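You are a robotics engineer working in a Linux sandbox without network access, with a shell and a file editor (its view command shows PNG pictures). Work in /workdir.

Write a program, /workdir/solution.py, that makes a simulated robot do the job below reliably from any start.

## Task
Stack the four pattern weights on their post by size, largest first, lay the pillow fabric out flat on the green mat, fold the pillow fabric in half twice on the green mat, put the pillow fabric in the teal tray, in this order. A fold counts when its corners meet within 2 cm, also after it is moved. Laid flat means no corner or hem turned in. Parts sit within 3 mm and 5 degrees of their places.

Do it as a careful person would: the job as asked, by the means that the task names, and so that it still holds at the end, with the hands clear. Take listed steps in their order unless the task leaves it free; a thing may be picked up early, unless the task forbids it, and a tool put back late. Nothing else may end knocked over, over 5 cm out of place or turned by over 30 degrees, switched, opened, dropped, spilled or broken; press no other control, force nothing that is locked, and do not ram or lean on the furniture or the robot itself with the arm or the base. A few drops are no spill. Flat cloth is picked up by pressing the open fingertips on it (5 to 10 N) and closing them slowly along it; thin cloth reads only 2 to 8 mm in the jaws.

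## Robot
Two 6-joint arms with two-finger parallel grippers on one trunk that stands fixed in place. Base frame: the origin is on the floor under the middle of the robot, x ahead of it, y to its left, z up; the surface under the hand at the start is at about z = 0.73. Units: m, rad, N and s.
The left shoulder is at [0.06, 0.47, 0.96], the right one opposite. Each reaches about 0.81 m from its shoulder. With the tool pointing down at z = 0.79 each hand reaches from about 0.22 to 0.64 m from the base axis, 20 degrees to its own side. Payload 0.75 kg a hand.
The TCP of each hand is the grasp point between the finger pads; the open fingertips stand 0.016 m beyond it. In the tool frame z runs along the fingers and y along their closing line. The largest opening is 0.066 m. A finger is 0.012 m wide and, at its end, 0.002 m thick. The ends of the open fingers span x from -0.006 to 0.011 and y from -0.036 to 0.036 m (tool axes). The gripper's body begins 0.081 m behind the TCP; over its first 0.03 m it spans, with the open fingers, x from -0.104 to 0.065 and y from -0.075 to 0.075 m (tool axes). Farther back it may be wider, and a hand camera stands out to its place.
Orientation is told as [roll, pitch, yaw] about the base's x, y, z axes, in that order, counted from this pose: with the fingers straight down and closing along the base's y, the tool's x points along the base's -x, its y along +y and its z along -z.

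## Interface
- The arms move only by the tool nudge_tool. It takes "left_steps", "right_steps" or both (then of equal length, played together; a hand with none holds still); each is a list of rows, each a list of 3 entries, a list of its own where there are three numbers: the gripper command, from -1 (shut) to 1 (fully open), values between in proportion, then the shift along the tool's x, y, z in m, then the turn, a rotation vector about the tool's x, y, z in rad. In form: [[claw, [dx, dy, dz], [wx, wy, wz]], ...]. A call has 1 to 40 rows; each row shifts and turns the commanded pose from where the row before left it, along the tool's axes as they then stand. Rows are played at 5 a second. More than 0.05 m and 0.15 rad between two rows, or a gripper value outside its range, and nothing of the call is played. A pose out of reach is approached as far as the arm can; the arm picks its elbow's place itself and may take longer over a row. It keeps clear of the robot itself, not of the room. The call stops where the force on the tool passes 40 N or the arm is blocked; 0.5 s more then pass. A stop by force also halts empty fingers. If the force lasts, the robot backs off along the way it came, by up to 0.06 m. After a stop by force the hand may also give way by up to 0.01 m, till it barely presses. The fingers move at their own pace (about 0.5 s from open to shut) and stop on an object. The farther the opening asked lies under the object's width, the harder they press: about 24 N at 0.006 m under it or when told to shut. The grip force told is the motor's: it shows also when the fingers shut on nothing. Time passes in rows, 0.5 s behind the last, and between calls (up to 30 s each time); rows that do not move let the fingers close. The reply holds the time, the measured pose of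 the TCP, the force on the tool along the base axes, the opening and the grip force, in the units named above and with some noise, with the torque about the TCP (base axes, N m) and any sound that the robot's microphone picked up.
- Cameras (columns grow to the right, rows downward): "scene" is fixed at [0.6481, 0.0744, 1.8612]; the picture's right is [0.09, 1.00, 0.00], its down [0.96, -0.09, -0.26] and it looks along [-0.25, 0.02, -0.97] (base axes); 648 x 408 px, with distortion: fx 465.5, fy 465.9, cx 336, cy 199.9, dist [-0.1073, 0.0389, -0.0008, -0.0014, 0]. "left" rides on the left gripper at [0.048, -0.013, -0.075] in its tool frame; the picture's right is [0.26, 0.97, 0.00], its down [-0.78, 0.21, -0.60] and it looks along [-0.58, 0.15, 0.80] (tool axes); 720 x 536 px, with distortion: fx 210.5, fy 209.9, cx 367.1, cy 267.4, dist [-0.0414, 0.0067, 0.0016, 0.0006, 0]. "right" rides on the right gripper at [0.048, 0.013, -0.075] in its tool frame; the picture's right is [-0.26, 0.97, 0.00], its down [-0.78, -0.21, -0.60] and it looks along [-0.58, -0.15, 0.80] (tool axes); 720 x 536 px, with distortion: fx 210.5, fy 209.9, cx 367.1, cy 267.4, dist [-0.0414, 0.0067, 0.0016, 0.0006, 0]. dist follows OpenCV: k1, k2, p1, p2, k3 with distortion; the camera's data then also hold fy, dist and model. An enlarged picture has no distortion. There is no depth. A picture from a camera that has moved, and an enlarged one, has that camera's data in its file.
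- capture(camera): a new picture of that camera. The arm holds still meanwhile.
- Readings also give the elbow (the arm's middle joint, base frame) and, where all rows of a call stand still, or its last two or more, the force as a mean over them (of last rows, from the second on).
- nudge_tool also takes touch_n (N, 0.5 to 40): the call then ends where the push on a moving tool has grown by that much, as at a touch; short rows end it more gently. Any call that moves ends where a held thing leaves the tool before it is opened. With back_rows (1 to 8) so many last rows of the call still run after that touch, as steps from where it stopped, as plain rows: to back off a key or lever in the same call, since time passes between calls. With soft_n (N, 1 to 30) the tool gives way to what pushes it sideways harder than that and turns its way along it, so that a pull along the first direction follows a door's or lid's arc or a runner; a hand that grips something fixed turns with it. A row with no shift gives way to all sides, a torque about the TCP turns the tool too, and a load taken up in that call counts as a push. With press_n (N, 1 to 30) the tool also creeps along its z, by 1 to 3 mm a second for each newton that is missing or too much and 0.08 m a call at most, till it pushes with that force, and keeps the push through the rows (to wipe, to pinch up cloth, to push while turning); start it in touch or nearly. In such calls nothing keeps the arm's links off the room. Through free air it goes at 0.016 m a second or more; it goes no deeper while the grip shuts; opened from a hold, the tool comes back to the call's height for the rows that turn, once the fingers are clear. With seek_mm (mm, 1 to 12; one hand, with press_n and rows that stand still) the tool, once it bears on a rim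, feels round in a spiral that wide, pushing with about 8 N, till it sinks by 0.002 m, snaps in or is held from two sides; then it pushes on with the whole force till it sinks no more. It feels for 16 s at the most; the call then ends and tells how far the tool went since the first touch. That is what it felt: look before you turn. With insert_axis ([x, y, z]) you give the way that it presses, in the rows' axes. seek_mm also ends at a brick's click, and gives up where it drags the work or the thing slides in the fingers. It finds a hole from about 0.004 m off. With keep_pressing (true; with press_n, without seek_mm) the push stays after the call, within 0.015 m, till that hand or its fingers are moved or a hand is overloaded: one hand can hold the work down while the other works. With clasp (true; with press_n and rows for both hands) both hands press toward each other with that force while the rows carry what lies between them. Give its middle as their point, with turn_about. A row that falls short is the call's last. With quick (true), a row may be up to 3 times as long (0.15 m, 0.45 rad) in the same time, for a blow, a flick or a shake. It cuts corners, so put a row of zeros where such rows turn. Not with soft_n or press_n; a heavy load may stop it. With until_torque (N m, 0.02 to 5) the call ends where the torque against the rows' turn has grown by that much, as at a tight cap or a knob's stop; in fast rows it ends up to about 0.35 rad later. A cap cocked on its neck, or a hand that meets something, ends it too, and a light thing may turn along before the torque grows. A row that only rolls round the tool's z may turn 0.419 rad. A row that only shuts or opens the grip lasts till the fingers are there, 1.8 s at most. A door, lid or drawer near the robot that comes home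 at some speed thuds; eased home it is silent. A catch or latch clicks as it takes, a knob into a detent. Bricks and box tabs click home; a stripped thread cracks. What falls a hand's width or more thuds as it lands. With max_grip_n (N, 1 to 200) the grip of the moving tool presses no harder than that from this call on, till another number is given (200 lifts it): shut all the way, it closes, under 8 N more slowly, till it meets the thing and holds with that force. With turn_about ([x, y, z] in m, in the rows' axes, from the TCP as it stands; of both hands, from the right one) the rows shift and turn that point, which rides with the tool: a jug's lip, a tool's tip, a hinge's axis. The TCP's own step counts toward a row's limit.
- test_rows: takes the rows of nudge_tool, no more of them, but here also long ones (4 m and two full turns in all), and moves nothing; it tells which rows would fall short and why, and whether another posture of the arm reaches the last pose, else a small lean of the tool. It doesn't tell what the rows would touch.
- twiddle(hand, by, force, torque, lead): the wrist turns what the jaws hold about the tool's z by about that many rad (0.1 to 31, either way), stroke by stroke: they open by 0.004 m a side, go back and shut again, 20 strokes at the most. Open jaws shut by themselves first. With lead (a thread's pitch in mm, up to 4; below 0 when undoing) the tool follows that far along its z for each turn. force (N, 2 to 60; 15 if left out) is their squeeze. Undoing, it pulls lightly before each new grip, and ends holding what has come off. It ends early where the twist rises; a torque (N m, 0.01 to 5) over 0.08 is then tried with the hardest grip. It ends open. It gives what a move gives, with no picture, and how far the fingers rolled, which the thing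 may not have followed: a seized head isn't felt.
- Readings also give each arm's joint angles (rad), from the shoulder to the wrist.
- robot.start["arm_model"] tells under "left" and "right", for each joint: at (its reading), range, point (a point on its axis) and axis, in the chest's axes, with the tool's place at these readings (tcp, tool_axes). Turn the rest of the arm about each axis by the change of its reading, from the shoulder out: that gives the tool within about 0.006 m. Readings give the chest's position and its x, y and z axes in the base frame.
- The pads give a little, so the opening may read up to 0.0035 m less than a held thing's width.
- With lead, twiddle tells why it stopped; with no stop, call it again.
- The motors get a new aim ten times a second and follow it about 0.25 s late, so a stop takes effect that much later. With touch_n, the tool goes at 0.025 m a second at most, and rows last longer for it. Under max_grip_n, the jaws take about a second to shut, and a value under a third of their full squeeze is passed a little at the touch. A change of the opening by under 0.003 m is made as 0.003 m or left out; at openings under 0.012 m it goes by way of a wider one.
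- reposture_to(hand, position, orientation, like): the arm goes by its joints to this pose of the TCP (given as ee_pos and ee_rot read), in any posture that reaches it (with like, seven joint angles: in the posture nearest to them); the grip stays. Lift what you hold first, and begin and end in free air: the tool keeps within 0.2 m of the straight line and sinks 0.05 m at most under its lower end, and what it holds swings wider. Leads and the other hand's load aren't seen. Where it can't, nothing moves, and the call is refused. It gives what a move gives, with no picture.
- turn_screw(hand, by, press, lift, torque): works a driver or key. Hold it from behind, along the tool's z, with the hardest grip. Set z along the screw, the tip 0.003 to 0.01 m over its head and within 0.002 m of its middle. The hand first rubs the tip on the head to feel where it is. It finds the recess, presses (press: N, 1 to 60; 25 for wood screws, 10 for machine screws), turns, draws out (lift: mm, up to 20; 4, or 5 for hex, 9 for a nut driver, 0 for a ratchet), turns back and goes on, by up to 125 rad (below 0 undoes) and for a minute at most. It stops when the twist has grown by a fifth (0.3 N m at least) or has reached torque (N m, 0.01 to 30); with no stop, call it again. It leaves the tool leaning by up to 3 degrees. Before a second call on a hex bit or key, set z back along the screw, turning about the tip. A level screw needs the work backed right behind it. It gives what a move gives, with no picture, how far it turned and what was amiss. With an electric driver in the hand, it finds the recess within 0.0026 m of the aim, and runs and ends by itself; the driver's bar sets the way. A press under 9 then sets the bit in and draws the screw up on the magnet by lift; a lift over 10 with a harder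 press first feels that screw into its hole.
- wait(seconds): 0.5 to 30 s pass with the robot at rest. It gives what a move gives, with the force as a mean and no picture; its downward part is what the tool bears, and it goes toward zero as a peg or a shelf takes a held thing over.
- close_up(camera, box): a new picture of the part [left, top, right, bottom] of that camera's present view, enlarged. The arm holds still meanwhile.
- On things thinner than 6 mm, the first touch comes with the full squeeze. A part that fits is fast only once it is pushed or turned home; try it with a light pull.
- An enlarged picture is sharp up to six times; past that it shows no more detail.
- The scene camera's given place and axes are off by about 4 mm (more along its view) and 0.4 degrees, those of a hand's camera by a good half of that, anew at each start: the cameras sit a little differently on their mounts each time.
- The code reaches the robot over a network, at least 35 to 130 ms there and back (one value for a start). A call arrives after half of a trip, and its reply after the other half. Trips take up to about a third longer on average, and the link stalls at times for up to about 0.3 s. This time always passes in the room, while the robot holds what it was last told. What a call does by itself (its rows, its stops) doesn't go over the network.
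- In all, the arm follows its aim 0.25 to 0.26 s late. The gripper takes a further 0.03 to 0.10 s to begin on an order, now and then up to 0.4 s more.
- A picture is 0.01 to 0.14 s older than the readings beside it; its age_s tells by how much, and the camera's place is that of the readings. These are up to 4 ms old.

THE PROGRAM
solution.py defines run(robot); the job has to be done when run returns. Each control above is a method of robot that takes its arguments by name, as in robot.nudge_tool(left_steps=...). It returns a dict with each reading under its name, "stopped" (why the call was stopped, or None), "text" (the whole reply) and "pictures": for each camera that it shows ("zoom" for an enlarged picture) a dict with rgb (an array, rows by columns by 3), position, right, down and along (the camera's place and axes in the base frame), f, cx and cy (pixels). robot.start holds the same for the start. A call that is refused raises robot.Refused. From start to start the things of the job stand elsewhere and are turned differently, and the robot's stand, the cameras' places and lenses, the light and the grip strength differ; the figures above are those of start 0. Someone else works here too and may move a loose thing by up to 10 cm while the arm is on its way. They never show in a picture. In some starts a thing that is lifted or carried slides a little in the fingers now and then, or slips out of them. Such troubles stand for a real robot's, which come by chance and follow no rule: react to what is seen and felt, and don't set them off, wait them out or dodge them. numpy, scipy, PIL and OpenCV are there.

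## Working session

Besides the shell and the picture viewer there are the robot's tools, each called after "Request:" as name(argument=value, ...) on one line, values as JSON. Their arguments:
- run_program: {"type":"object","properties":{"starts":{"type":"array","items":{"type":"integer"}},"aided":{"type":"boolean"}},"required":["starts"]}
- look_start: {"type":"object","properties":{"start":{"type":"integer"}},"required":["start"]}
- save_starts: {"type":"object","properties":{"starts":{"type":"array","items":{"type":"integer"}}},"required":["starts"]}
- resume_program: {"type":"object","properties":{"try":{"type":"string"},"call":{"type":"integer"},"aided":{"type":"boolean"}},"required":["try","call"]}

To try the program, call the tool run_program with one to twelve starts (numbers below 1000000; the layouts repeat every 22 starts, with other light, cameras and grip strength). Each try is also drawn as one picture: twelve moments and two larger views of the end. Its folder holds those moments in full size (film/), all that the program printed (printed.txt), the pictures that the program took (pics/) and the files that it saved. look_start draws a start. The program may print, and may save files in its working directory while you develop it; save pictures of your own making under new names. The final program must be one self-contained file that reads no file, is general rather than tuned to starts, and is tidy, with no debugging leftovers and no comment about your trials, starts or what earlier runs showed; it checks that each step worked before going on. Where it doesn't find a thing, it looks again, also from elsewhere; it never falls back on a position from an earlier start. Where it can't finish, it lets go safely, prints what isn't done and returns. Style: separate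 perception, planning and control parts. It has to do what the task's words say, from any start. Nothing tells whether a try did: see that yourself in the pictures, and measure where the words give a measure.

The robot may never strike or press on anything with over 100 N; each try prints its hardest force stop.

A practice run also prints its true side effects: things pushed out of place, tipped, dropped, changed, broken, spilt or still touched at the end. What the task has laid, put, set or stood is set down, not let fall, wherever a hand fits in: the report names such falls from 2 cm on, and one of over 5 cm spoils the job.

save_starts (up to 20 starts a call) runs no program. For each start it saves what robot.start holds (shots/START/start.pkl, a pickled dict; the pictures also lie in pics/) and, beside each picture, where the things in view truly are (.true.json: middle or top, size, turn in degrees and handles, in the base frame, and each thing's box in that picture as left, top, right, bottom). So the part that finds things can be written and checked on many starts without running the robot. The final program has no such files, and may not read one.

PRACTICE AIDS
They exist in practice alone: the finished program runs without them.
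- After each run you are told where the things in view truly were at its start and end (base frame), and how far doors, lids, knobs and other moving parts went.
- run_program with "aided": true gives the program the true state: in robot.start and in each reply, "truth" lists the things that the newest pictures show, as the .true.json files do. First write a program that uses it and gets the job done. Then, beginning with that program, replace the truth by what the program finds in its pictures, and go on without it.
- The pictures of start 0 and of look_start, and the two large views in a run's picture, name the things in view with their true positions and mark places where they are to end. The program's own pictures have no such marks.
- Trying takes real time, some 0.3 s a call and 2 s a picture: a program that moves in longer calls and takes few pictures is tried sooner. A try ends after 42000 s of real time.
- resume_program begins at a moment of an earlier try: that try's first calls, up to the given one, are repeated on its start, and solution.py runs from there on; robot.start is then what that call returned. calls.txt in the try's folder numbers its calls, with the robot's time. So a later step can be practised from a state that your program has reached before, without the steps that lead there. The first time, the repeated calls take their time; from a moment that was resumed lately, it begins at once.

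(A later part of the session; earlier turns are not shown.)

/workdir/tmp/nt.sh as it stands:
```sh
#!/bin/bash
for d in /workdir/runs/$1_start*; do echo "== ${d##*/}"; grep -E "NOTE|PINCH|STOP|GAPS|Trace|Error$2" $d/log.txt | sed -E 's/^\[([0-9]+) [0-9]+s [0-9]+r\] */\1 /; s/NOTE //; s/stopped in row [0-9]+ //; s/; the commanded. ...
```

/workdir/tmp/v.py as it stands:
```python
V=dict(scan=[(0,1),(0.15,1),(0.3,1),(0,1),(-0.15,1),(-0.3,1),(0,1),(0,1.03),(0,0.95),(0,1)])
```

Request:
resume_program(try="069_start7", call=134, aided=true)

```text
start 7: the program ran to its end; ended at 266 s after 51 calls; force stops 0; side effects: none; picture: runs/097_start7/film.png
truly, at the start (base frame, m): weight post middle [0.573, -0.366, 0.772], turned 131.0 degrees; large pattern weight middle [0.403, -0.447, 0.744], turned -94.0 degrees; medium pattern weight middle [0.324, -0.37, 0.744], turned 111.0 degrees; small pattern weight middle [0.325, -0.443, 0.744], turned 1.0 degrees; tiny pattern weight middle [0.408, -0.371, 0.744], turned -94.0 degrees; pillow fabric middle [0.65, 0.318, 0.753], its own corners [[0.746, 0.395, 0.745], [0.574, 0.422, 0.739], [0.54, 0.251, 0.739], [0.741, 0.222, 0.747]], 27% lying open; green mat top [0.475, -0.025, 0.73], turned 90.0 degrees; fabric tray top [0.394, 0.366, 0.734], turned -94.0 degrees; pattern weight tray middle [0.358, -0.414, 0.736], turned -94.0 degrees; teal tray middle [0.394, 0.366, 0.75], turned -94.0 degrees; remnant basket middle [0.65, 0.315, 0.76], turned -100.0 degrees
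truly, at the end (base frame, m): weight post middle [0.573, -0.366, 0.772], turned 131.0 degrees; large pattern weight middle [0.403, -0.447, 0.744], turned -94.0 degrees; medium pattern weight middle [0.324, -0.37, 0.744], turned 111.0 degrees; small pattern weight middle [0.325, -0.443, 0.744], turned 1.0 degrees; tiny pattern weight middle [0.408, -0.371, 0.744], turned -94.0 degrees; pillow fabric middle [0.408, -0.015, 0.733], its own corners [[0.511, 0.154, 0.731], [0.509, 0.139, 0.732], [0.515, -0.175, 0.731], [0.496, -0.146, 0.731]], 51% lying open; green mat top [0.475, -0.025, 0.73], turned 90.0 degrees; fabric tray top [0.394, 0.366, 0.734], turned -94.0 degrees; pattern weight tray middle [0.358, -0.414, 0.736], turned -94.0 degrees; teal tray middle [0.394, 0.366, 0.75], turned -94.0 degrees
```

```bash
cd /workdir; tmp/nt.sh 097 | tr '|' '\n'
```

```text
== 097_start7
136 {scan:[(0,1),(0.15,1),(0.3,1),(0,1),(-0.15,1),(-0.3,1),(0,1),(0,1.03),(0,0.95),(0,1)]}
138 GAPS [430, 312, 435, 308, 535, 529]
138 GAPS [430, 312, 435, 308, 535, 529]
148 GAPS [430, 313, 431, 307, 537, 523]
151 axis 0.73 -3 -0.04
152 axis 0.92 3 0.0
155 Pr0.0023
155 Pl0.0023
157 up [-11,13,-11][-23,19,0] z20
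159 a0 s1 [-20,14,-10][-25,24,0] z52
161 a0.15 s1 [-10,21,-7][-25,20,3] z37
163 a0.3 s1 [-17,26,-1][-25,15,5] z24
165 a0 s1 [-29,14,-8][-20,21,-1] z58
167 a-0.15 s1 [-22,14,-11][-20,23,-4] z33
169 a-0.3 s1 [-12,11,-14][-23,26,-6] z14
171 a0 s1 [-13,16,-10][-27,24,0] z57
173 a0 s1.03 [-12,13,-9][-25,22,0] z53
175 a0 s0.95 [-12,22,-10][-24,27,-1] z62
177 a0 s1 [-17,15,-10][-24,24,0] z53
179 down [2,15,-1][-18,30,-1] z0
185 FOLD[2,15,-1][-19,29,0]
185 size 8.0 21.0 1.028
```

```bash
cd /workdir; for s in src_036 src_042; do echo "=== $s"; grep -h -A3 -E "^def (fold|plan_crease|plan_trail|plan_fold|take_pleat|put_in)" tmp/$s/*.py | cut -c1-170 | grep -vE "^--|^$" | head -40; done; for i in 26 27 28 29 30 31 32 33; do echo "--- e$i $(stat -c %y e$i.py | cut -c12-16)"; grep -E "fold|crease|pleat" e$i.py | cut -c1-190 | head -3; done; for r in 039 040 041 042 043 044 045; do stat -c "%n %y" runs/${r}_start8/log.txt | cut -c1-45; done
```

```text
=== src_036
def fold_lengthwise(rig, table, seen):
    """Hang the fabric by its near hem, lay the far hem down where the near one was, and lower the held hem on it."""
    spot = plan_spot(table)
    grips = take_hem(rig, table, spot, seen, -1)
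def fold_across(rig, table, seen, hand, inset=0.04, tilt=0.0):
    """Lay the strip's end on one hand's side on the other end."""
    reach = FABRIC_SIZE[1] / 2 - SCOOP_BITE
    corners = seen.hem(-1)
def put_in_tray(rig, table, seen, inset=0.045):
    """Carry the packet by its open left edge, so that no layer hangs loose, and lay it in the tray."""
    ahead, across = seen.box.axes.T
    corner = seen.tip_toward(across - ahead).place
=== src_042
def fold_lengthwise(rig, table, seen):
    """Hang the fabric by its near hem, lay the far hem down where the near one was, and lower the held hem on it."""
    spot = plan_spot(table)
    grips = take_hem(rig, table, spot, seen, -1)
def fold_across(rig, table, seen):
    """Lay the near end of the strip, which points away from the robot, on its far end; False if it was not taken."""
    reach, inset = FABRIC_SIZE[1] / 2 - SCOOP_BITE, 0.025
    near = seen.hem(-1)
def put_in_tray(rig, table, seen, inset=0.06):
    """Carry the packet by its open far edge, so that no layer hangs loose, and lay it in the tray; False if it was not taken."""
    ahead, across = seen.box.axes.T
    grips = scoop(rig, table, {"left": seen.nearest(seen.hem(1)["left"].place - inset * across)}, -ahead, 4)
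--- e26 02:32
--- e27 03:01
        ok=fold_across(rig,table,seen); park(rig); seen=look_at_fabric(rig,table)
--- e28 04:11
def fold(rig,table,seen,push,rinset=0.014,opening=0.046,inset=0.014,way=1,end_x=0.53,rows=6):
    if seen.area>0.1: seen=square(rig,table,seen); gaps(); log('NOTE skew',(1000*skews(seen)).round()); seen=fold(rig,table,seen,12); cg('F1')
    seen=fold(rig,table,seen,*V); cg('F2')
--- e29 05:05
def folds(rig,table,seen):
        fold_in_half(rig,table,seen,FIRST_FOLD,Rectangle(spot.place((0.06,0)),None,0.),1); seen=again(rig,table,'F1')
        fold_in_half(rig,table,seen,SECOND_FOLD._replace(**V),Rectangle(np.array([0.445+0.1*KEEP['way'],0.]),None,0.),KEEP['way']); seen=again(rig,table,'F2')
--- e30 05:23
--- e31 05:36
--- e32 06:14
    fold=SECOND_FOLD._replace(insets=(0.0,0.0)); ends=plan_crease(rig.arms,table,seen,fold); along=unit((ends['left'].point-ends['right'].point)[:2]); ahead=-leftward(along)
    crease = grips["left"].point - grips["right"].point; swing = turn((goal.yaw - bearing(-leftward(crease[:2]))) * UP)
            st=held_across(goal,-way*short,length(crease)-0.002+T.get('span',0),height)
--- e33 05:53
runs/039_start8/log.txt 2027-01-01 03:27:39.4
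runs/040_start8/log.txt 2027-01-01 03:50:35.6
runs/041_start8/log.txt 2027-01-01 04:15:55.0
runs/042_start8/log.txt 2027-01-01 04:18:07.3
runs/043_start8/log.txt 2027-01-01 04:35:38.1
runs/044_start8/log.txt 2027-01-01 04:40:05.7
runs/045_start8/log.txt 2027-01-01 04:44:25.3
```

```bash
cd /workdir; ls; wc -l src/*; cat v.sh mk.py; ls runs | tail -20
```

```text
cam.py
core.py
cors.py
dev.py
e1.py
e10.py
e11.py
e12.py
e13.py
e14.py
e15.py
e16.py
e17.py
e18.py
e19.py
e2.py
e20.py
e21.py
e22.py
e23.py
e24.py
e25.py
e26.py
e27.py
e28.py
e29.py
e3.py
e30.py
e31.py
e32.py
e33.py
e34.py
e35.py
e36.py
e37.py
e38.py
e39.py
e4.py
e40.py
e41.py
e42.py
e43.py
e44.py
e45.py
e46.py
e47.py
e48.py
e49.py
e5.py
e50.py
e51.py
e52.py
e53.py
e54.py
e6.py
e7.py
e8.py
e9.py
ed.py
fitm.py
kin.py
ld.py
mk.py
mont.py
pick.py
pics
reg.py
runs
shots
solution.py
src
start0
summ.py
tmp
tops.py
v.sh
xb.py
xf.py
xlib.py
   144 src/00_head.py
   195 src/10_view.py
   119 src/15_things.py
   232 src/20_fabric_view.py
   136 src/30_arm.py
    70 src/35_reach.py
    26 src/38_weight_plan.py
   255 src/40_fabric_plan.py
   177 src/50_rig.py
   132 src/55_hands.py
    58 src/60_calib.py
   140 src/65_weights.py
   255 src/75_fabric.py
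   126 src/80_fold.py
  2065 total
#!/bin/bash
# v.sh experiment 'variant' run:call...
e=$1; echo "V=$2" > tmp/v.py; shift; shift; ./mk.py $e,tmp/v.py "$@"
#!/usr/bin/env python3
"""mk.py [experiment.py [run call]] : build solution.py"""
import sys, glob, pickle, base64, zlib, re
src=''.join(open(f).read() for f in sorted(glob.glob('/workdir/src/*.py')))
open('/workdir/core.py','w').write(src+'\ndef log(*a): pass\ndef off_truth(*a): pass\ndef top_error(*a): pass\n')
if len(sys.argv)==1:
    out=''.join(l for l in src.splitlines(True) if not l.rstrip().endswith('#dev')).rstrip()+'\n'
else:
    out=src.replace('def run(robot)','def real_run(robot)')+open('/workdir/dev.py').read()+''.join(open(f).read() for f in sys.argv[1].split(','))
    if len(sys.argv)>2:
        D=[]
        for arg in sys.argv[2:]:
            r,n=arg.split(':'); d=pickle.load(open(f'/workdir/runs/{r}/state.pkl','rb')); n=int(n)
            d['state']=d.pop('states')[n]; d['n']=n; d['name']=r; D.append(d)
        out+='\nSTATE=%r\n'%base64.b64encode(zlib.compress(pickle.dumps(D)))
open('/workdir/solution.py','w').write(out); compile(out,'solution.py','exec')
089_start8
090_start12
091_start7
092_start0
093_start0
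093_start1
093_start10
093_start11
093_start2
093_start3
093_start4
093_start5
093_start6
093_start7
093_start8
093_start9
094_start7
095_start7
096_start7
097_start7
```

```bash
cd /workdir; cat src/80_fold.py src/40_fabric_plan.py
```

```text
def slide_within_reach(rig, table, seen):
    """Slide the flat fabric to where the hands reach both ends of its first crease; tells its silhouette."""
    spot = plan_fold_spot(rig.arms, table, seen.box)
    log('fold spot', spot)  #dev
    for _ in range(3):
        gaps()  #dev
        if length(spot.place((0.125, 0.0)) - seen.box.place((0.125, 0.0))) < 0.012:
            break
        places = {hand: corner.place + 0.045 * corner.inward for hand, corner in seen.hem(-1).items()}
        stroke(rig, table, {hand: (place, spot.place(seen.box.local(place)) - place) for hand, place in places.items()})
        seen = look_afresh(rig, table)
    if seen.area < 0.96 * FABRIC_SIZE.prod():
        raise Mishap("the fabric has rucked up")
    return seen


def centre_on_crease(rig, grips):
    """Look from just above the grips, and tell them as shifted onto the fabric's middle line."""
    rig.move({hand: raised(grip, 0.02) for hand, grip in grips.items()}, rest=1)
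    centred = {}
    for hand, grip in grips.items():
        across = unit(grip.axes[:2, 1])
        centred[hand] = shifted(grip, across * (mirror_line(rig.hand_view(hand), grip.point, across) or 0.0))
    return centred


def take_pleats(rig, grips, pleat, aside):
    """Gather all layers in clean pleats; tells the grips. Jaws that have not got one let it out, and try a little aside."""
    grips, trying = dict(grips), grips
    for way in (1, -2, 1.5, -1, 0):
        if not press_down(rig, trying, pleat.push):
            raise Mishap("a hand was stopped on its way")
        rig.set_jaws(dict.fromkeys(trying, FABRIC_GRIP), rows=7)
        rig.move({hand: raised(grip, 0.012) for hand, grip in trying.items()}, speed=0.05, rest=2)
        for h in trying: log('PINCHED', h, rig.opening(h))  #dev
        grips.update(trying)
        trying = {hand: grip for hand, grip in trying.items() if not pleat.thickness[0] < rig.opening(hand) < pleat.thickness[1]}
        if not trying:
            return grips
        press_down(rig, trying)
        rig.set_jaws(dict.fromkeys(trying, pleat.width), rows=6)
        rig.move({hand: raised(grip, 0.03) for hand, grip in trying.items()}, speed=0.1)
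        trying = {hand: shifted(grip, way * aside) for hand, grip in trying.items()}
    raise Mishap("the jaws get no clean hold of all layers")


def fold_in_half(rig, table, fold, grips, goal, way):
    """Lift the fabric by the line where it is to crease, so that its halves hang together, and trail it down on the mat."""
    if not travel(rig, grips, fold.pleat.width):
        raise Mishap("a hand was stopped on its way")
    grips = take_pleats(rig, centre_on_crease(rig, grips), fold.pleat, 0.004 * unit(grips["left"].point - grips["right"].point)[:2])
    for paths in plan_trail(grips, fold, goal, way):
        if not rig.move(paths, speed=0.12, rest=2):
            raise Mishap("a hand was stopped on its way")
        swing_test(rig, fold); cg()  #dev
    unscoop(rig, HANDS, way * goal.axes[:, 0], 0.03)
    return check_fold(look_afresh(rig, table), fold)


def check_fold(seen, fold):
    cg('FOLD'); log('NOTE size', *(1000 * (seen.box.size - fold.size)).round(), round(seen.area / fold.size.prod(), 3))  #dev
    if np.abs(seen.box.size - fold.size).max() > 0.04:
        raise Mishap("the fabric's corners do not meet")
    return seen


def fold_twice(rig, table, seen, skew):
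    """Fold the flat fabric across its length and then across its width; tells the packet's silhouette.

    Askew fabric leaves the lower layer standing out at one end, which meets its mates best if it lands on top."""
    seen = slide_within_reach(rig, table, seen)
    goal = Rectangle(table.mat.place((-0.165, 0.0)) * [1, 0.5], None, 0.0)
    seen = fold_in_half(rig, table, FIRST_FOLD, plan_first_crease(rig.arms, table, seen, skew), goal, -1)
    swivel(rig, plan_quarter_turn(rig.arms, table, seen.box))
    grips = plan_second_crease(rig.arms, table, look_afresh(rig, table), skew)
    cg('SW')  #dev
    return fold_in_half(rig, table, SECOND_FOLD, grips, plan_packet_spot(table, -skew), -skew)


def put_in_tray(rig, table, seen):
    """Take the packet by its closed end and draw it over the tray's wall, so that its layers stay lying on each other."""
    grips = {"left": plan_scoop(rig.arms["left"], table, seen)}
    travel(rig, grips, PACKET_PLEAT.width)
    take_pleats(rig, grips, PACKET_PLEAT, -0.004 * seen.box.axes[:, 1])
    survey(rig, table)
    tray = table.vessels["teal tray"].outline
    if not rig.move({"left": plan_tray_entry(tray)}, speed=0.08, rest=1):
        raise Mishap("a hand was stopped on its way")
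    unscoop(rig, ["left"], tray.axes[:, 1], 0.04)
    seen = check_fold(look_afresh(rig, table), SECOND_FOLD)
    log('NOTE in', round(1000 * table.vessels["teal tray"].outline.depth(seen.rim).min()))  #dev
    if table.vessels["teal tray"].outline.depth(seen.rim).min() < -0.01:
        raise Mishap("the packet hangs over the tray's wall")


def put_fabric_away(rig, table, to_do):
    """Spread the fabric, fold it and put it in the tray; after a mishap it is taken up afresh."""
    tried = []
    for _ in range(FABRIC_ROUNDS):
        try:
            to_do[:] = STEPS[1:]
            seen, skew = spread_out(rig, table, tried)
            log('NOTE FLAT', round(Spy.t), skew, true_slant()); draw(rig)  #dev
            to_do.pop(0)
            seen = fold_twice(rig, table, seen, skew)
            to_do.pop(0)
            put_in_tray(rig, table, seen)
            if Spy.t < KEEP.get('again', 0): continue  #dev
            return to_do.pop(0)
        except Mishap as mishap:
            log('NOTE MISHAP', mishap)  #dev
            trouble = str(mishap)
            set_down(rig, table)
    raise StepFailed(trouble)


def run(robot):
    rig, to_do = Rig(robot), list(STEPS)
    try:
        table = Table(calibrate(rig))
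        park(rig)
        survey(rig, table)
        stack_weights(rig, table)
        put_fabric_away(rig, table, to_do)
    except StepFailed as trouble:
        print(f"Stopped, as {trouble}. Not done: {'; '.join(to_do)}.")
# How far inside the rim the fingertips are set down, how wide they open, and the angle from a tip's
# middle line to the pleat that they raise.
Bite = namedtuple("Bite", "margin opening slant")
HEAP_BITE = Bite(0.008, 0.05, 0.0)
# Where a hand has a corner, along and across the corner's middle line, and how it is turned from that line.
Grip = namedtuple("Grip", "offset skew")
HANGING_GRIP = Grip(np.array([0.022, 0.0]), 0.0)
# How much fabric the jaws gather, how hard they press on it, and between which openings they then hold
# a clean pleat: a thinner one lacks a layer, and a thicker one is bunched.
Pleat = namedtuple("Pleat", "width push thickness")
SINGLE_PLEAT = Pleat(PLEAT_WIDTH, 7.0, (0.0, 0.004))
DOUBLE_PLEAT = Pleat(FULL_OPENING, 14.0, (0.0029, 0.0045))
PACKET_PLEAT = Pleat(FULL_OPENING, 14.0, (0.0029, 0.02))
# How a fold's crease is taken, and the size that it leaves.
Fold = namedtuple("Fold", "pleat size")
FIRST_FOLD = Fold(SINGLE_PLEAT, FABRIC_SIZE[::-1] * [0.5, 1])
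SECOND_FOLD = Fold(DOUBLE_PLEAT, FABRIC_SIZE / 2)
# How far from a crease's end a hand pinches, how far it leans away from the other hand,
# and how far it keeps to that side of the crease which lies ahead, with the left hand to the left.
Hold = namedtuple("Hold", "inset lean bias")


def hem_bite(hand, way):
    """The bite that gathers the end of a hem which both hands will hold, and will lay down going ahead (1) or back (-1)."""
    return Bite(0.01, PLEAT_WIDTH, -way * SIDE[hand] * np.pi / 4)


def plan_pinch(arm, table, place, facing, opening, twist, lean=(0, 0)):
    """The pose that sets both fingertips on the fabric about a place, and what it costs."""
    pose, cost = hand_pose(arm, above(place, table.floor_at(place)), facing, table.obstacles, opening, twist,
                           level=True, inside=table.vessels.get(table.vessel_at(place)), lean=lean)
    return raised(pose, 0.001 + 0.004 * abs(pose.axes[2, 0])), cost


def plan_bite(arm, table, tip, bite, swing=0.0):
    """The pose in which to pinch a tip that will then be turned by some angle, and what it costs."""
    edges = heading(bearing(tip.inward) + np.array([-np.pi / 4, np.pi / 4]))
    outward = bearing(arm.outward(tip.place))
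    facing = heading(outward + min((wrapped(bearing(tip.inward) + bite.slant + half - outward) for half in (0, np.pi)),
                                   key=lambda twist: max(1.3 * abs(twist), abs(twist + swing))))
    for freedom in (1.5, 0.2):
        place = tip.place + (bite.margin + bite.opening / 2 * np.abs(edges @ leftward(facing))) @ edges
        pose, cost = plan_pinch(arm, table, place, facing, bite.opening, freedom)
        facing = facing_of(pose)
    return pose, cost


def grip_on(corner, pose):
    return Grip(np.array([corner.inward, leftward(corner.inward)]) @ (pose.point[:2] - corner.place),
                bearing(facing_of(pose)) - bearing(corner.inward))


def plan_release(arm, table, grip, corner):
    """The pose in which a hand has a held corner in a given place."""
    place = corner.place + grip.offset @ [corner.inward, leftward(corner.inward)]
    return plan_pinch(arm, table, place, heading(bearing(corner.inward) + grip.skew), PLEAT_WIDTH, 0.8)[0]


def plan_scoop(arm, table, seen):
    """The pose with one fingertip on the mat before the packet's closed end, and the other on its four layers."""
    ahead, way = seen.box.axes.T
    return plan_pinch(arm, table, seen.rim_toward(way) + (0.005 - FULL_OPENING / 2) * way, ahead, FULL_OPENING, 0.0)[0]


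def plan_tray_entry(tray):
    """The poses through which the hand draws the packet over the tray's nearer end wall and onto its floor.

    The fingers end up leaning, so that they clear the far wall and the held end falls outward."""
    ahead = tray.axes[:, 0]
    return [Pose(above(tray.place((0.0, past - tray.size[1] / 2)), height), turn(lean * np.r_[ahead, 0]) @ hand_axes(ahead))
            for past, height, lean in ((-0.05, 0.075, 0.0), (0.03, 0.07, 0.0), (0.1, 0.035, 0.2), (0.2, 0.025, 0.35), (0.2, 0.013, 0.35))]


def plan_heap_grip(arms, table, seen, tried):
    """The hand and the place on its rim by which to lift a heap of fabric, away from places tried in vain.

    In a vessel the fingers have most room at the middle of a side."""
    tips, vessel = seen.corners() + seen.tips(), table.vessels.get(table.vessel_at(seen.middle))
    if vessel:
        floor = vessel.outline.grown(-0.012)
        tips = [Tip(floor.place(side * floor.size / 2 + aside * leftward(side)), -floor.axes @ side, np.pi + 3 * abs(aside))
                for side, aside in product(heading(np.arange(4) * np.pi / 2), (-0.035, -0.012, 0.012, 0.035))]

    def cost(option):
        hand, tip = option
        return (0.03 * plan_bite(arms[hand], table, tip, HEAP_BITE)[1] + 0.5 * abs(tip.angle - np.pi / 2)
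                + 2 * abs(table.mat.local(tip.place)[1]) + 0.8 * tip.place[0]
                + 0.2 * sum(length(tip.place - place) < 0.015 for place in tried))

    return min(product(HANDS, tips), key=cost)


def crowding(table, spot):
    """By how much the flat fabric on a spot would come too near to what stands around."""
    rim = np.linspace(spot.corners, np.roll(spot.corners, 1, axis=0), 16)
    return max(0.015 - clearance(table.obstacles, above(rim)).min(), 0)


def plan_spot(table):
    """Where the flat fabric is to lie: on the mat, near the robot, and clear of what stands around."""
    mat, tall = table.mat, [thing for thing in table.obstacles if thing.height > 0.02]

    def cost(spot):
        elbow_room = clearance(tall, above(spot.corners))
        return (30 * crowding(table, spot) + 30 * max(0.015 - mat.depth(spot.corners).min(), 0)
                + 30 * np.sum(np.maximum(0.09 - elbow_room, 0) ** 2) + abs(spot.middle[0] - 0.46) + 3 * spot.yaw ** 2
                + 0.5 * abs(mat.local(spot.middle)[1]))

    return min((Rectangle(mat.place((x, y)), FABRIC_SIZE, mat.yaw + yaw) for x, y, yaw in product(
        np.arange(-0.04, 0.041, 0.01), np.arange(-0.05, 0.051, 0.005), np.arange(-0.2, 0.21, 0.04))), key=cost)


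def next_corner(arm, table, seen, bite, held, loosed):
    """The corner that shares a long hem with a held one, once the fabric has been trailed away from the robot
    by that corner and by another point; None if it is hidden. It trails on that point's side."""
    tips = [tip for tip in seen.tips() if tip.angle < 2.1 and tip.place[0] < seen.rim[:, 0].min() + 0.08
            and length(tip.place - held[:2]) > length(tip.place - loosed[:2]) - 0.02
            and plan_bite(arm, table, tip, bite)[1] < 10]
    return min(tips, key=lambda tip: abs(length(above(tip.place) - held) - HEM_SPAN - 0.03), default=None)


def plan_stretch(seen, line):
    """The strokes, by hand, that draw the fabric taut between a right and a left corner."""
    right, left = (seen.corners()[index] for index in line)
    pull = unit(left.place - right.place) * np.clip(seen.shortfall(line) / 2 + 0.004, 0.005, 0.04)
    return {hand: (corner.place + 0.035 * corner.inward, SIDE[hand] * pull) for hand, corner in zip(HANDS, (left, right))}


def plan_stroke(arm, table, place, shift):
    """The pose in which shut fingertips begin a stroke, and what it costs."""
    floor, inside = table.floor_at(place), table.vessels.get(table.vessel_at(place))
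    pose, cost = max((hand_pose(arm, above(end, floor), None, table.obstacles, STROKING_JAWS, 1.5, inside=inside)
                      for end in (place, place + shift)), key=lambda option: option[1])
    return Pose(above(place, floor + 0.002), pose.axes), cost


def plan_rub(arms, table, seen, index):
    """How to roll a turned-in corner open: the hand that rubs outward over it, its shift, and where both hands
    begin, as the other one holds the fabric down; None if they cannot get there."""
    hand, corner, outward = HANDS[index < 2], seen.corners()[index].place, seen.box.diagonals[index]
    plans = {OTHER[hand]: plan_stroke(arms[OTHER[hand]], table, corner - 0.28 * outward, np.zeros(2)),
             hand: plan_stroke(arms[hand], table, corner - 0.035 * outward, 0.065 * outward)}
    if max(cost for _, cost in plans.values()) < 10:
        return hand, 0.065 * outward, {side: pose for side, (pose, _) in plans.items()}
    return None


def plan_fold_spot(arms, table, lying):
    """Where to slide the flat fabric, so that a hand reaches the middle of its far hem nearly upright."""
    def cost(spot):
        arm, ahead = arms["left" if spot.middle[1] > 0 else "right"], spot.axes[:, 0]
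        return (plan_pinch(arm, table, spot.place((0.135, 0.0)), ahead, PLEAT_WIDTH, 0.0)[1] + 30 * crowding(table, spot)
                + 2 * max(-table.mat.depth(spot.corners).min(), 0) + 30 * max(0.24 - spot.corners[:, 0].min(), 0)
                + 3 * length(spot.corners - lying.corners).mean())

    return min((Rectangle(np.array([x, side * y]), FABRIC_SIZE, side * yaw) for x, y, yaw, side in product(
        np.arange(0.41, 0.45, 0.01), np.arange(0.04, 0.11, 0.015), (-0.08, 0.0, 0.08), (-1, 1))), key=cost)


def plan_quarter_turn(arms, table, lying):
    """The poses through which shut fingertips near its two ends turn the folded fabric, till its crease is on the left."""
    paths = {hand: [] for hand in HANDS}
    for share, hand in product(np.linspace(0, 1, 10), HANDS):
        stage = Rectangle((1 - share) * lying.middle + share * np.array([0.45, 0.02]), None, (1 - share) * lying.yaw - share * 1.5)
        place = stage.place((0.0, SIDE[hand] * (0.115 + 0.003 * share)))
        pose, _ = hand_pose(arms[hand], above(place, 0.002), heading(stage.yaw + 0.75 - 0.75 * SIDE[hand]), table.obstacles,
                            STROKING_JAWS, lean=0.3 * arms[hand].outward(place))
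        paths[hand].append(raised(pose, 0.005 * length(pose.axes[2, :2])))
    return paths


def plan_crease(arm, table, seen, ends, pleat, hold):
    """The pose that pinches the fabric near the first end of a crease; the ends are listed from its arm's on."""
    inward = unit(ends[1] - ends[0])
    end = next(place for place in ends[0] + np.arange(-0.03, 0.2, 0.001)[:, None] * inward if seen.depth(place) > 0)
    place = end + hold.inset * inward + np.sign(arm.shoulder[1]) * hold.bias * leftward(inward)
    pose, cost = plan_pinch(arm, table, place, inward * np.copysign(1, inward @ arm.outward(end)), pleat.width, 0.0,
                            hold.lean * inward)
    log('cost', cost, pose.point, pose.axes[:, 2])  #dev
    if cost > 10:
        raise Mishap("a crease is out of reach")
    return pose


def plan_first_crease(arms, table, seen, skew):
    """The poses that pinch the middles of the long hems. The near hand makes room for the far one."""
    far = "left" if seen.middle[1] > 0 else "right"
    ends = np.array([corner.place for corner in seen.corners()])[np.array([(1, 2), (0, 3)])].mean(1)
    grips = {far: plan_crease(arms[far], table, seen, ends, SINGLE_PLEAT, Hold(0.03, 0.0, P["b1"] + P["t1"] * skew * SIDE[far]))}
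    lean = min(length(grips[far].axes[:2, 2]) + 0.1, 5 * (ends[1, 0] - 0.2))
    hold = Hold(0.025, lean, P["b1"] - P["t1"] * skew * SIDE[far])
    return {**grips, OTHER[far]: plan_crease(arms[OTHER[far]], table, seen, ends[::-1], SINGLE_PLEAT, hold)}


def plan_second_crease(arms, table, seen, skew):
    """The poses that pinch the middles of the first crease and of the short hems."""
    ends = np.array([corner.place for corner in seen.corners()])[np.array([(2, 3), (0, 1)])].mean(1)
    holds = {"left": Hold(0.011, 0.1, skew * P["bl"]), "right": Hold(P["inset"], P["lean"], skew * P["br"])}
    return {hand: plan_crease(arms[hand], table, seen, ends[::int(SIDE[hand])], DOUBLE_PLEAT, holds[hand]) for hand in HANDS}


def plan_packet_spot(table, way):
    """Where the hands are to lay the second crease down, going ahead (1) or back (-1),
    so that the packet lies on the mat in line with the tray."""
    tray, mat = table.vessels["teal tray"].outline, table.mat
    place = tray.place((0.043 * way, -0.35))
    place[1] = min(place[1], 0.11)
    return tray._replace(middle=mat.place(np.clip(mat.local(place), (-0.15 if way < 0 else 0.02, -0.15), (0.05, 0.11))))


def plan_trail(grips, fold, goal, way):
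    """The poses through which two hands lift the fabric by its crease, turn that across a goal,
    and trail the fabric down going ahead (1) or back (-1): so far that every layer is drawn straight."""
    middle, crease = (grips["left"].point + grips["right"].point) / 2, grips["left"].point - grips["right"].point
    swing, drop, drag = wrapped(goal.yaw - bearing(-leftward(crease[:2]))), fold.size[0] - fold.pleat.width / 2 + 0.012, 0.1
    start = goal.place((-way * (drop + drag + 0.015), 0.0))
    stations = [((1 - share) * middle[:2] + share * start, drop + 0.028, share) for share in np.linspace(0, 1, 7)]
    stations += [(goal.place((-way * short, 0.0)), height, 1.0) for short, height in (
        (drop + drag, drop), (drop + drag - 0.07, drop - 0.02), (drag + 0.02, 0.08), (drag - 0.03, 0.02), (0.0, 0.008))]
    paths = {hand: [] for hand in HANDS}
    for (place, height, share), (hand, grip) in product(stations, grips.items()):
        tilt = share * np.clip(3 * (place[0] - 0.47), 0, 0.7)
        axes = turn(share * swing * UP) @ turn(-tilt * unit(crease))
        paths[hand].append(Pose(above(place, height) + 0.99 * axes @ (grip.point - middle), axes @ grip.axes))
    return {hand: path[:7] for hand, path in paths.items()}, {hand: path[7:] for hand, path in paths.items()}


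def held_across(spot, ahead, span, height):
    """Both hands' points when they hold an edge across a spot, some way ahead of its middle."""
    return {hand: above(spot.place((ahead, SIDE[hand] * span / 2)), height) for hand in HANDS}


def landing(drop, height):
    """For fabric that hangs down by a drop: how far short of its place and how high the held edge
    goes on the way down, so that the rest trails out behind it."""
    return [(drop + 0.05, drop + 0.04), (drop + 0.05, drop + 0.015), (0.78 * drop, 0.78 * drop),
            (0.03, 0.02 + height), (0.0, height)]


def plan_carry(arms, table, facings, stations):
    """Each holding hand's poses through stations, which tell the fingertips' points by hand.

    Two hands that hold the fabric up lean away from each other, so that they keep clear of it."""
    paths = {hand: [] for hand in stations[0]}
    for station in stations:
        middle = np.mean(list(station.values()), axis=0)
        for hand, point in station.items():
            lean = unit((middle - point)[:2]) * max(point[2] - TABLE_Z, 1.2 - 7 * length((middle - point)[:2]))
            outward = bearing(arms[hand].outward(point))
            facing = heading(outward + np.clip(wrapped(bearing(facings[hand]) - outward), -2.4, 2.4))
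            paths[hand].append(hand_pose(arms[hand], point, facing, table.obstacles, 0.03, 0.3, lean=lean,
                                         inside=table.vessels.get(table.vessel_at(point)))[0])
    return paths
```

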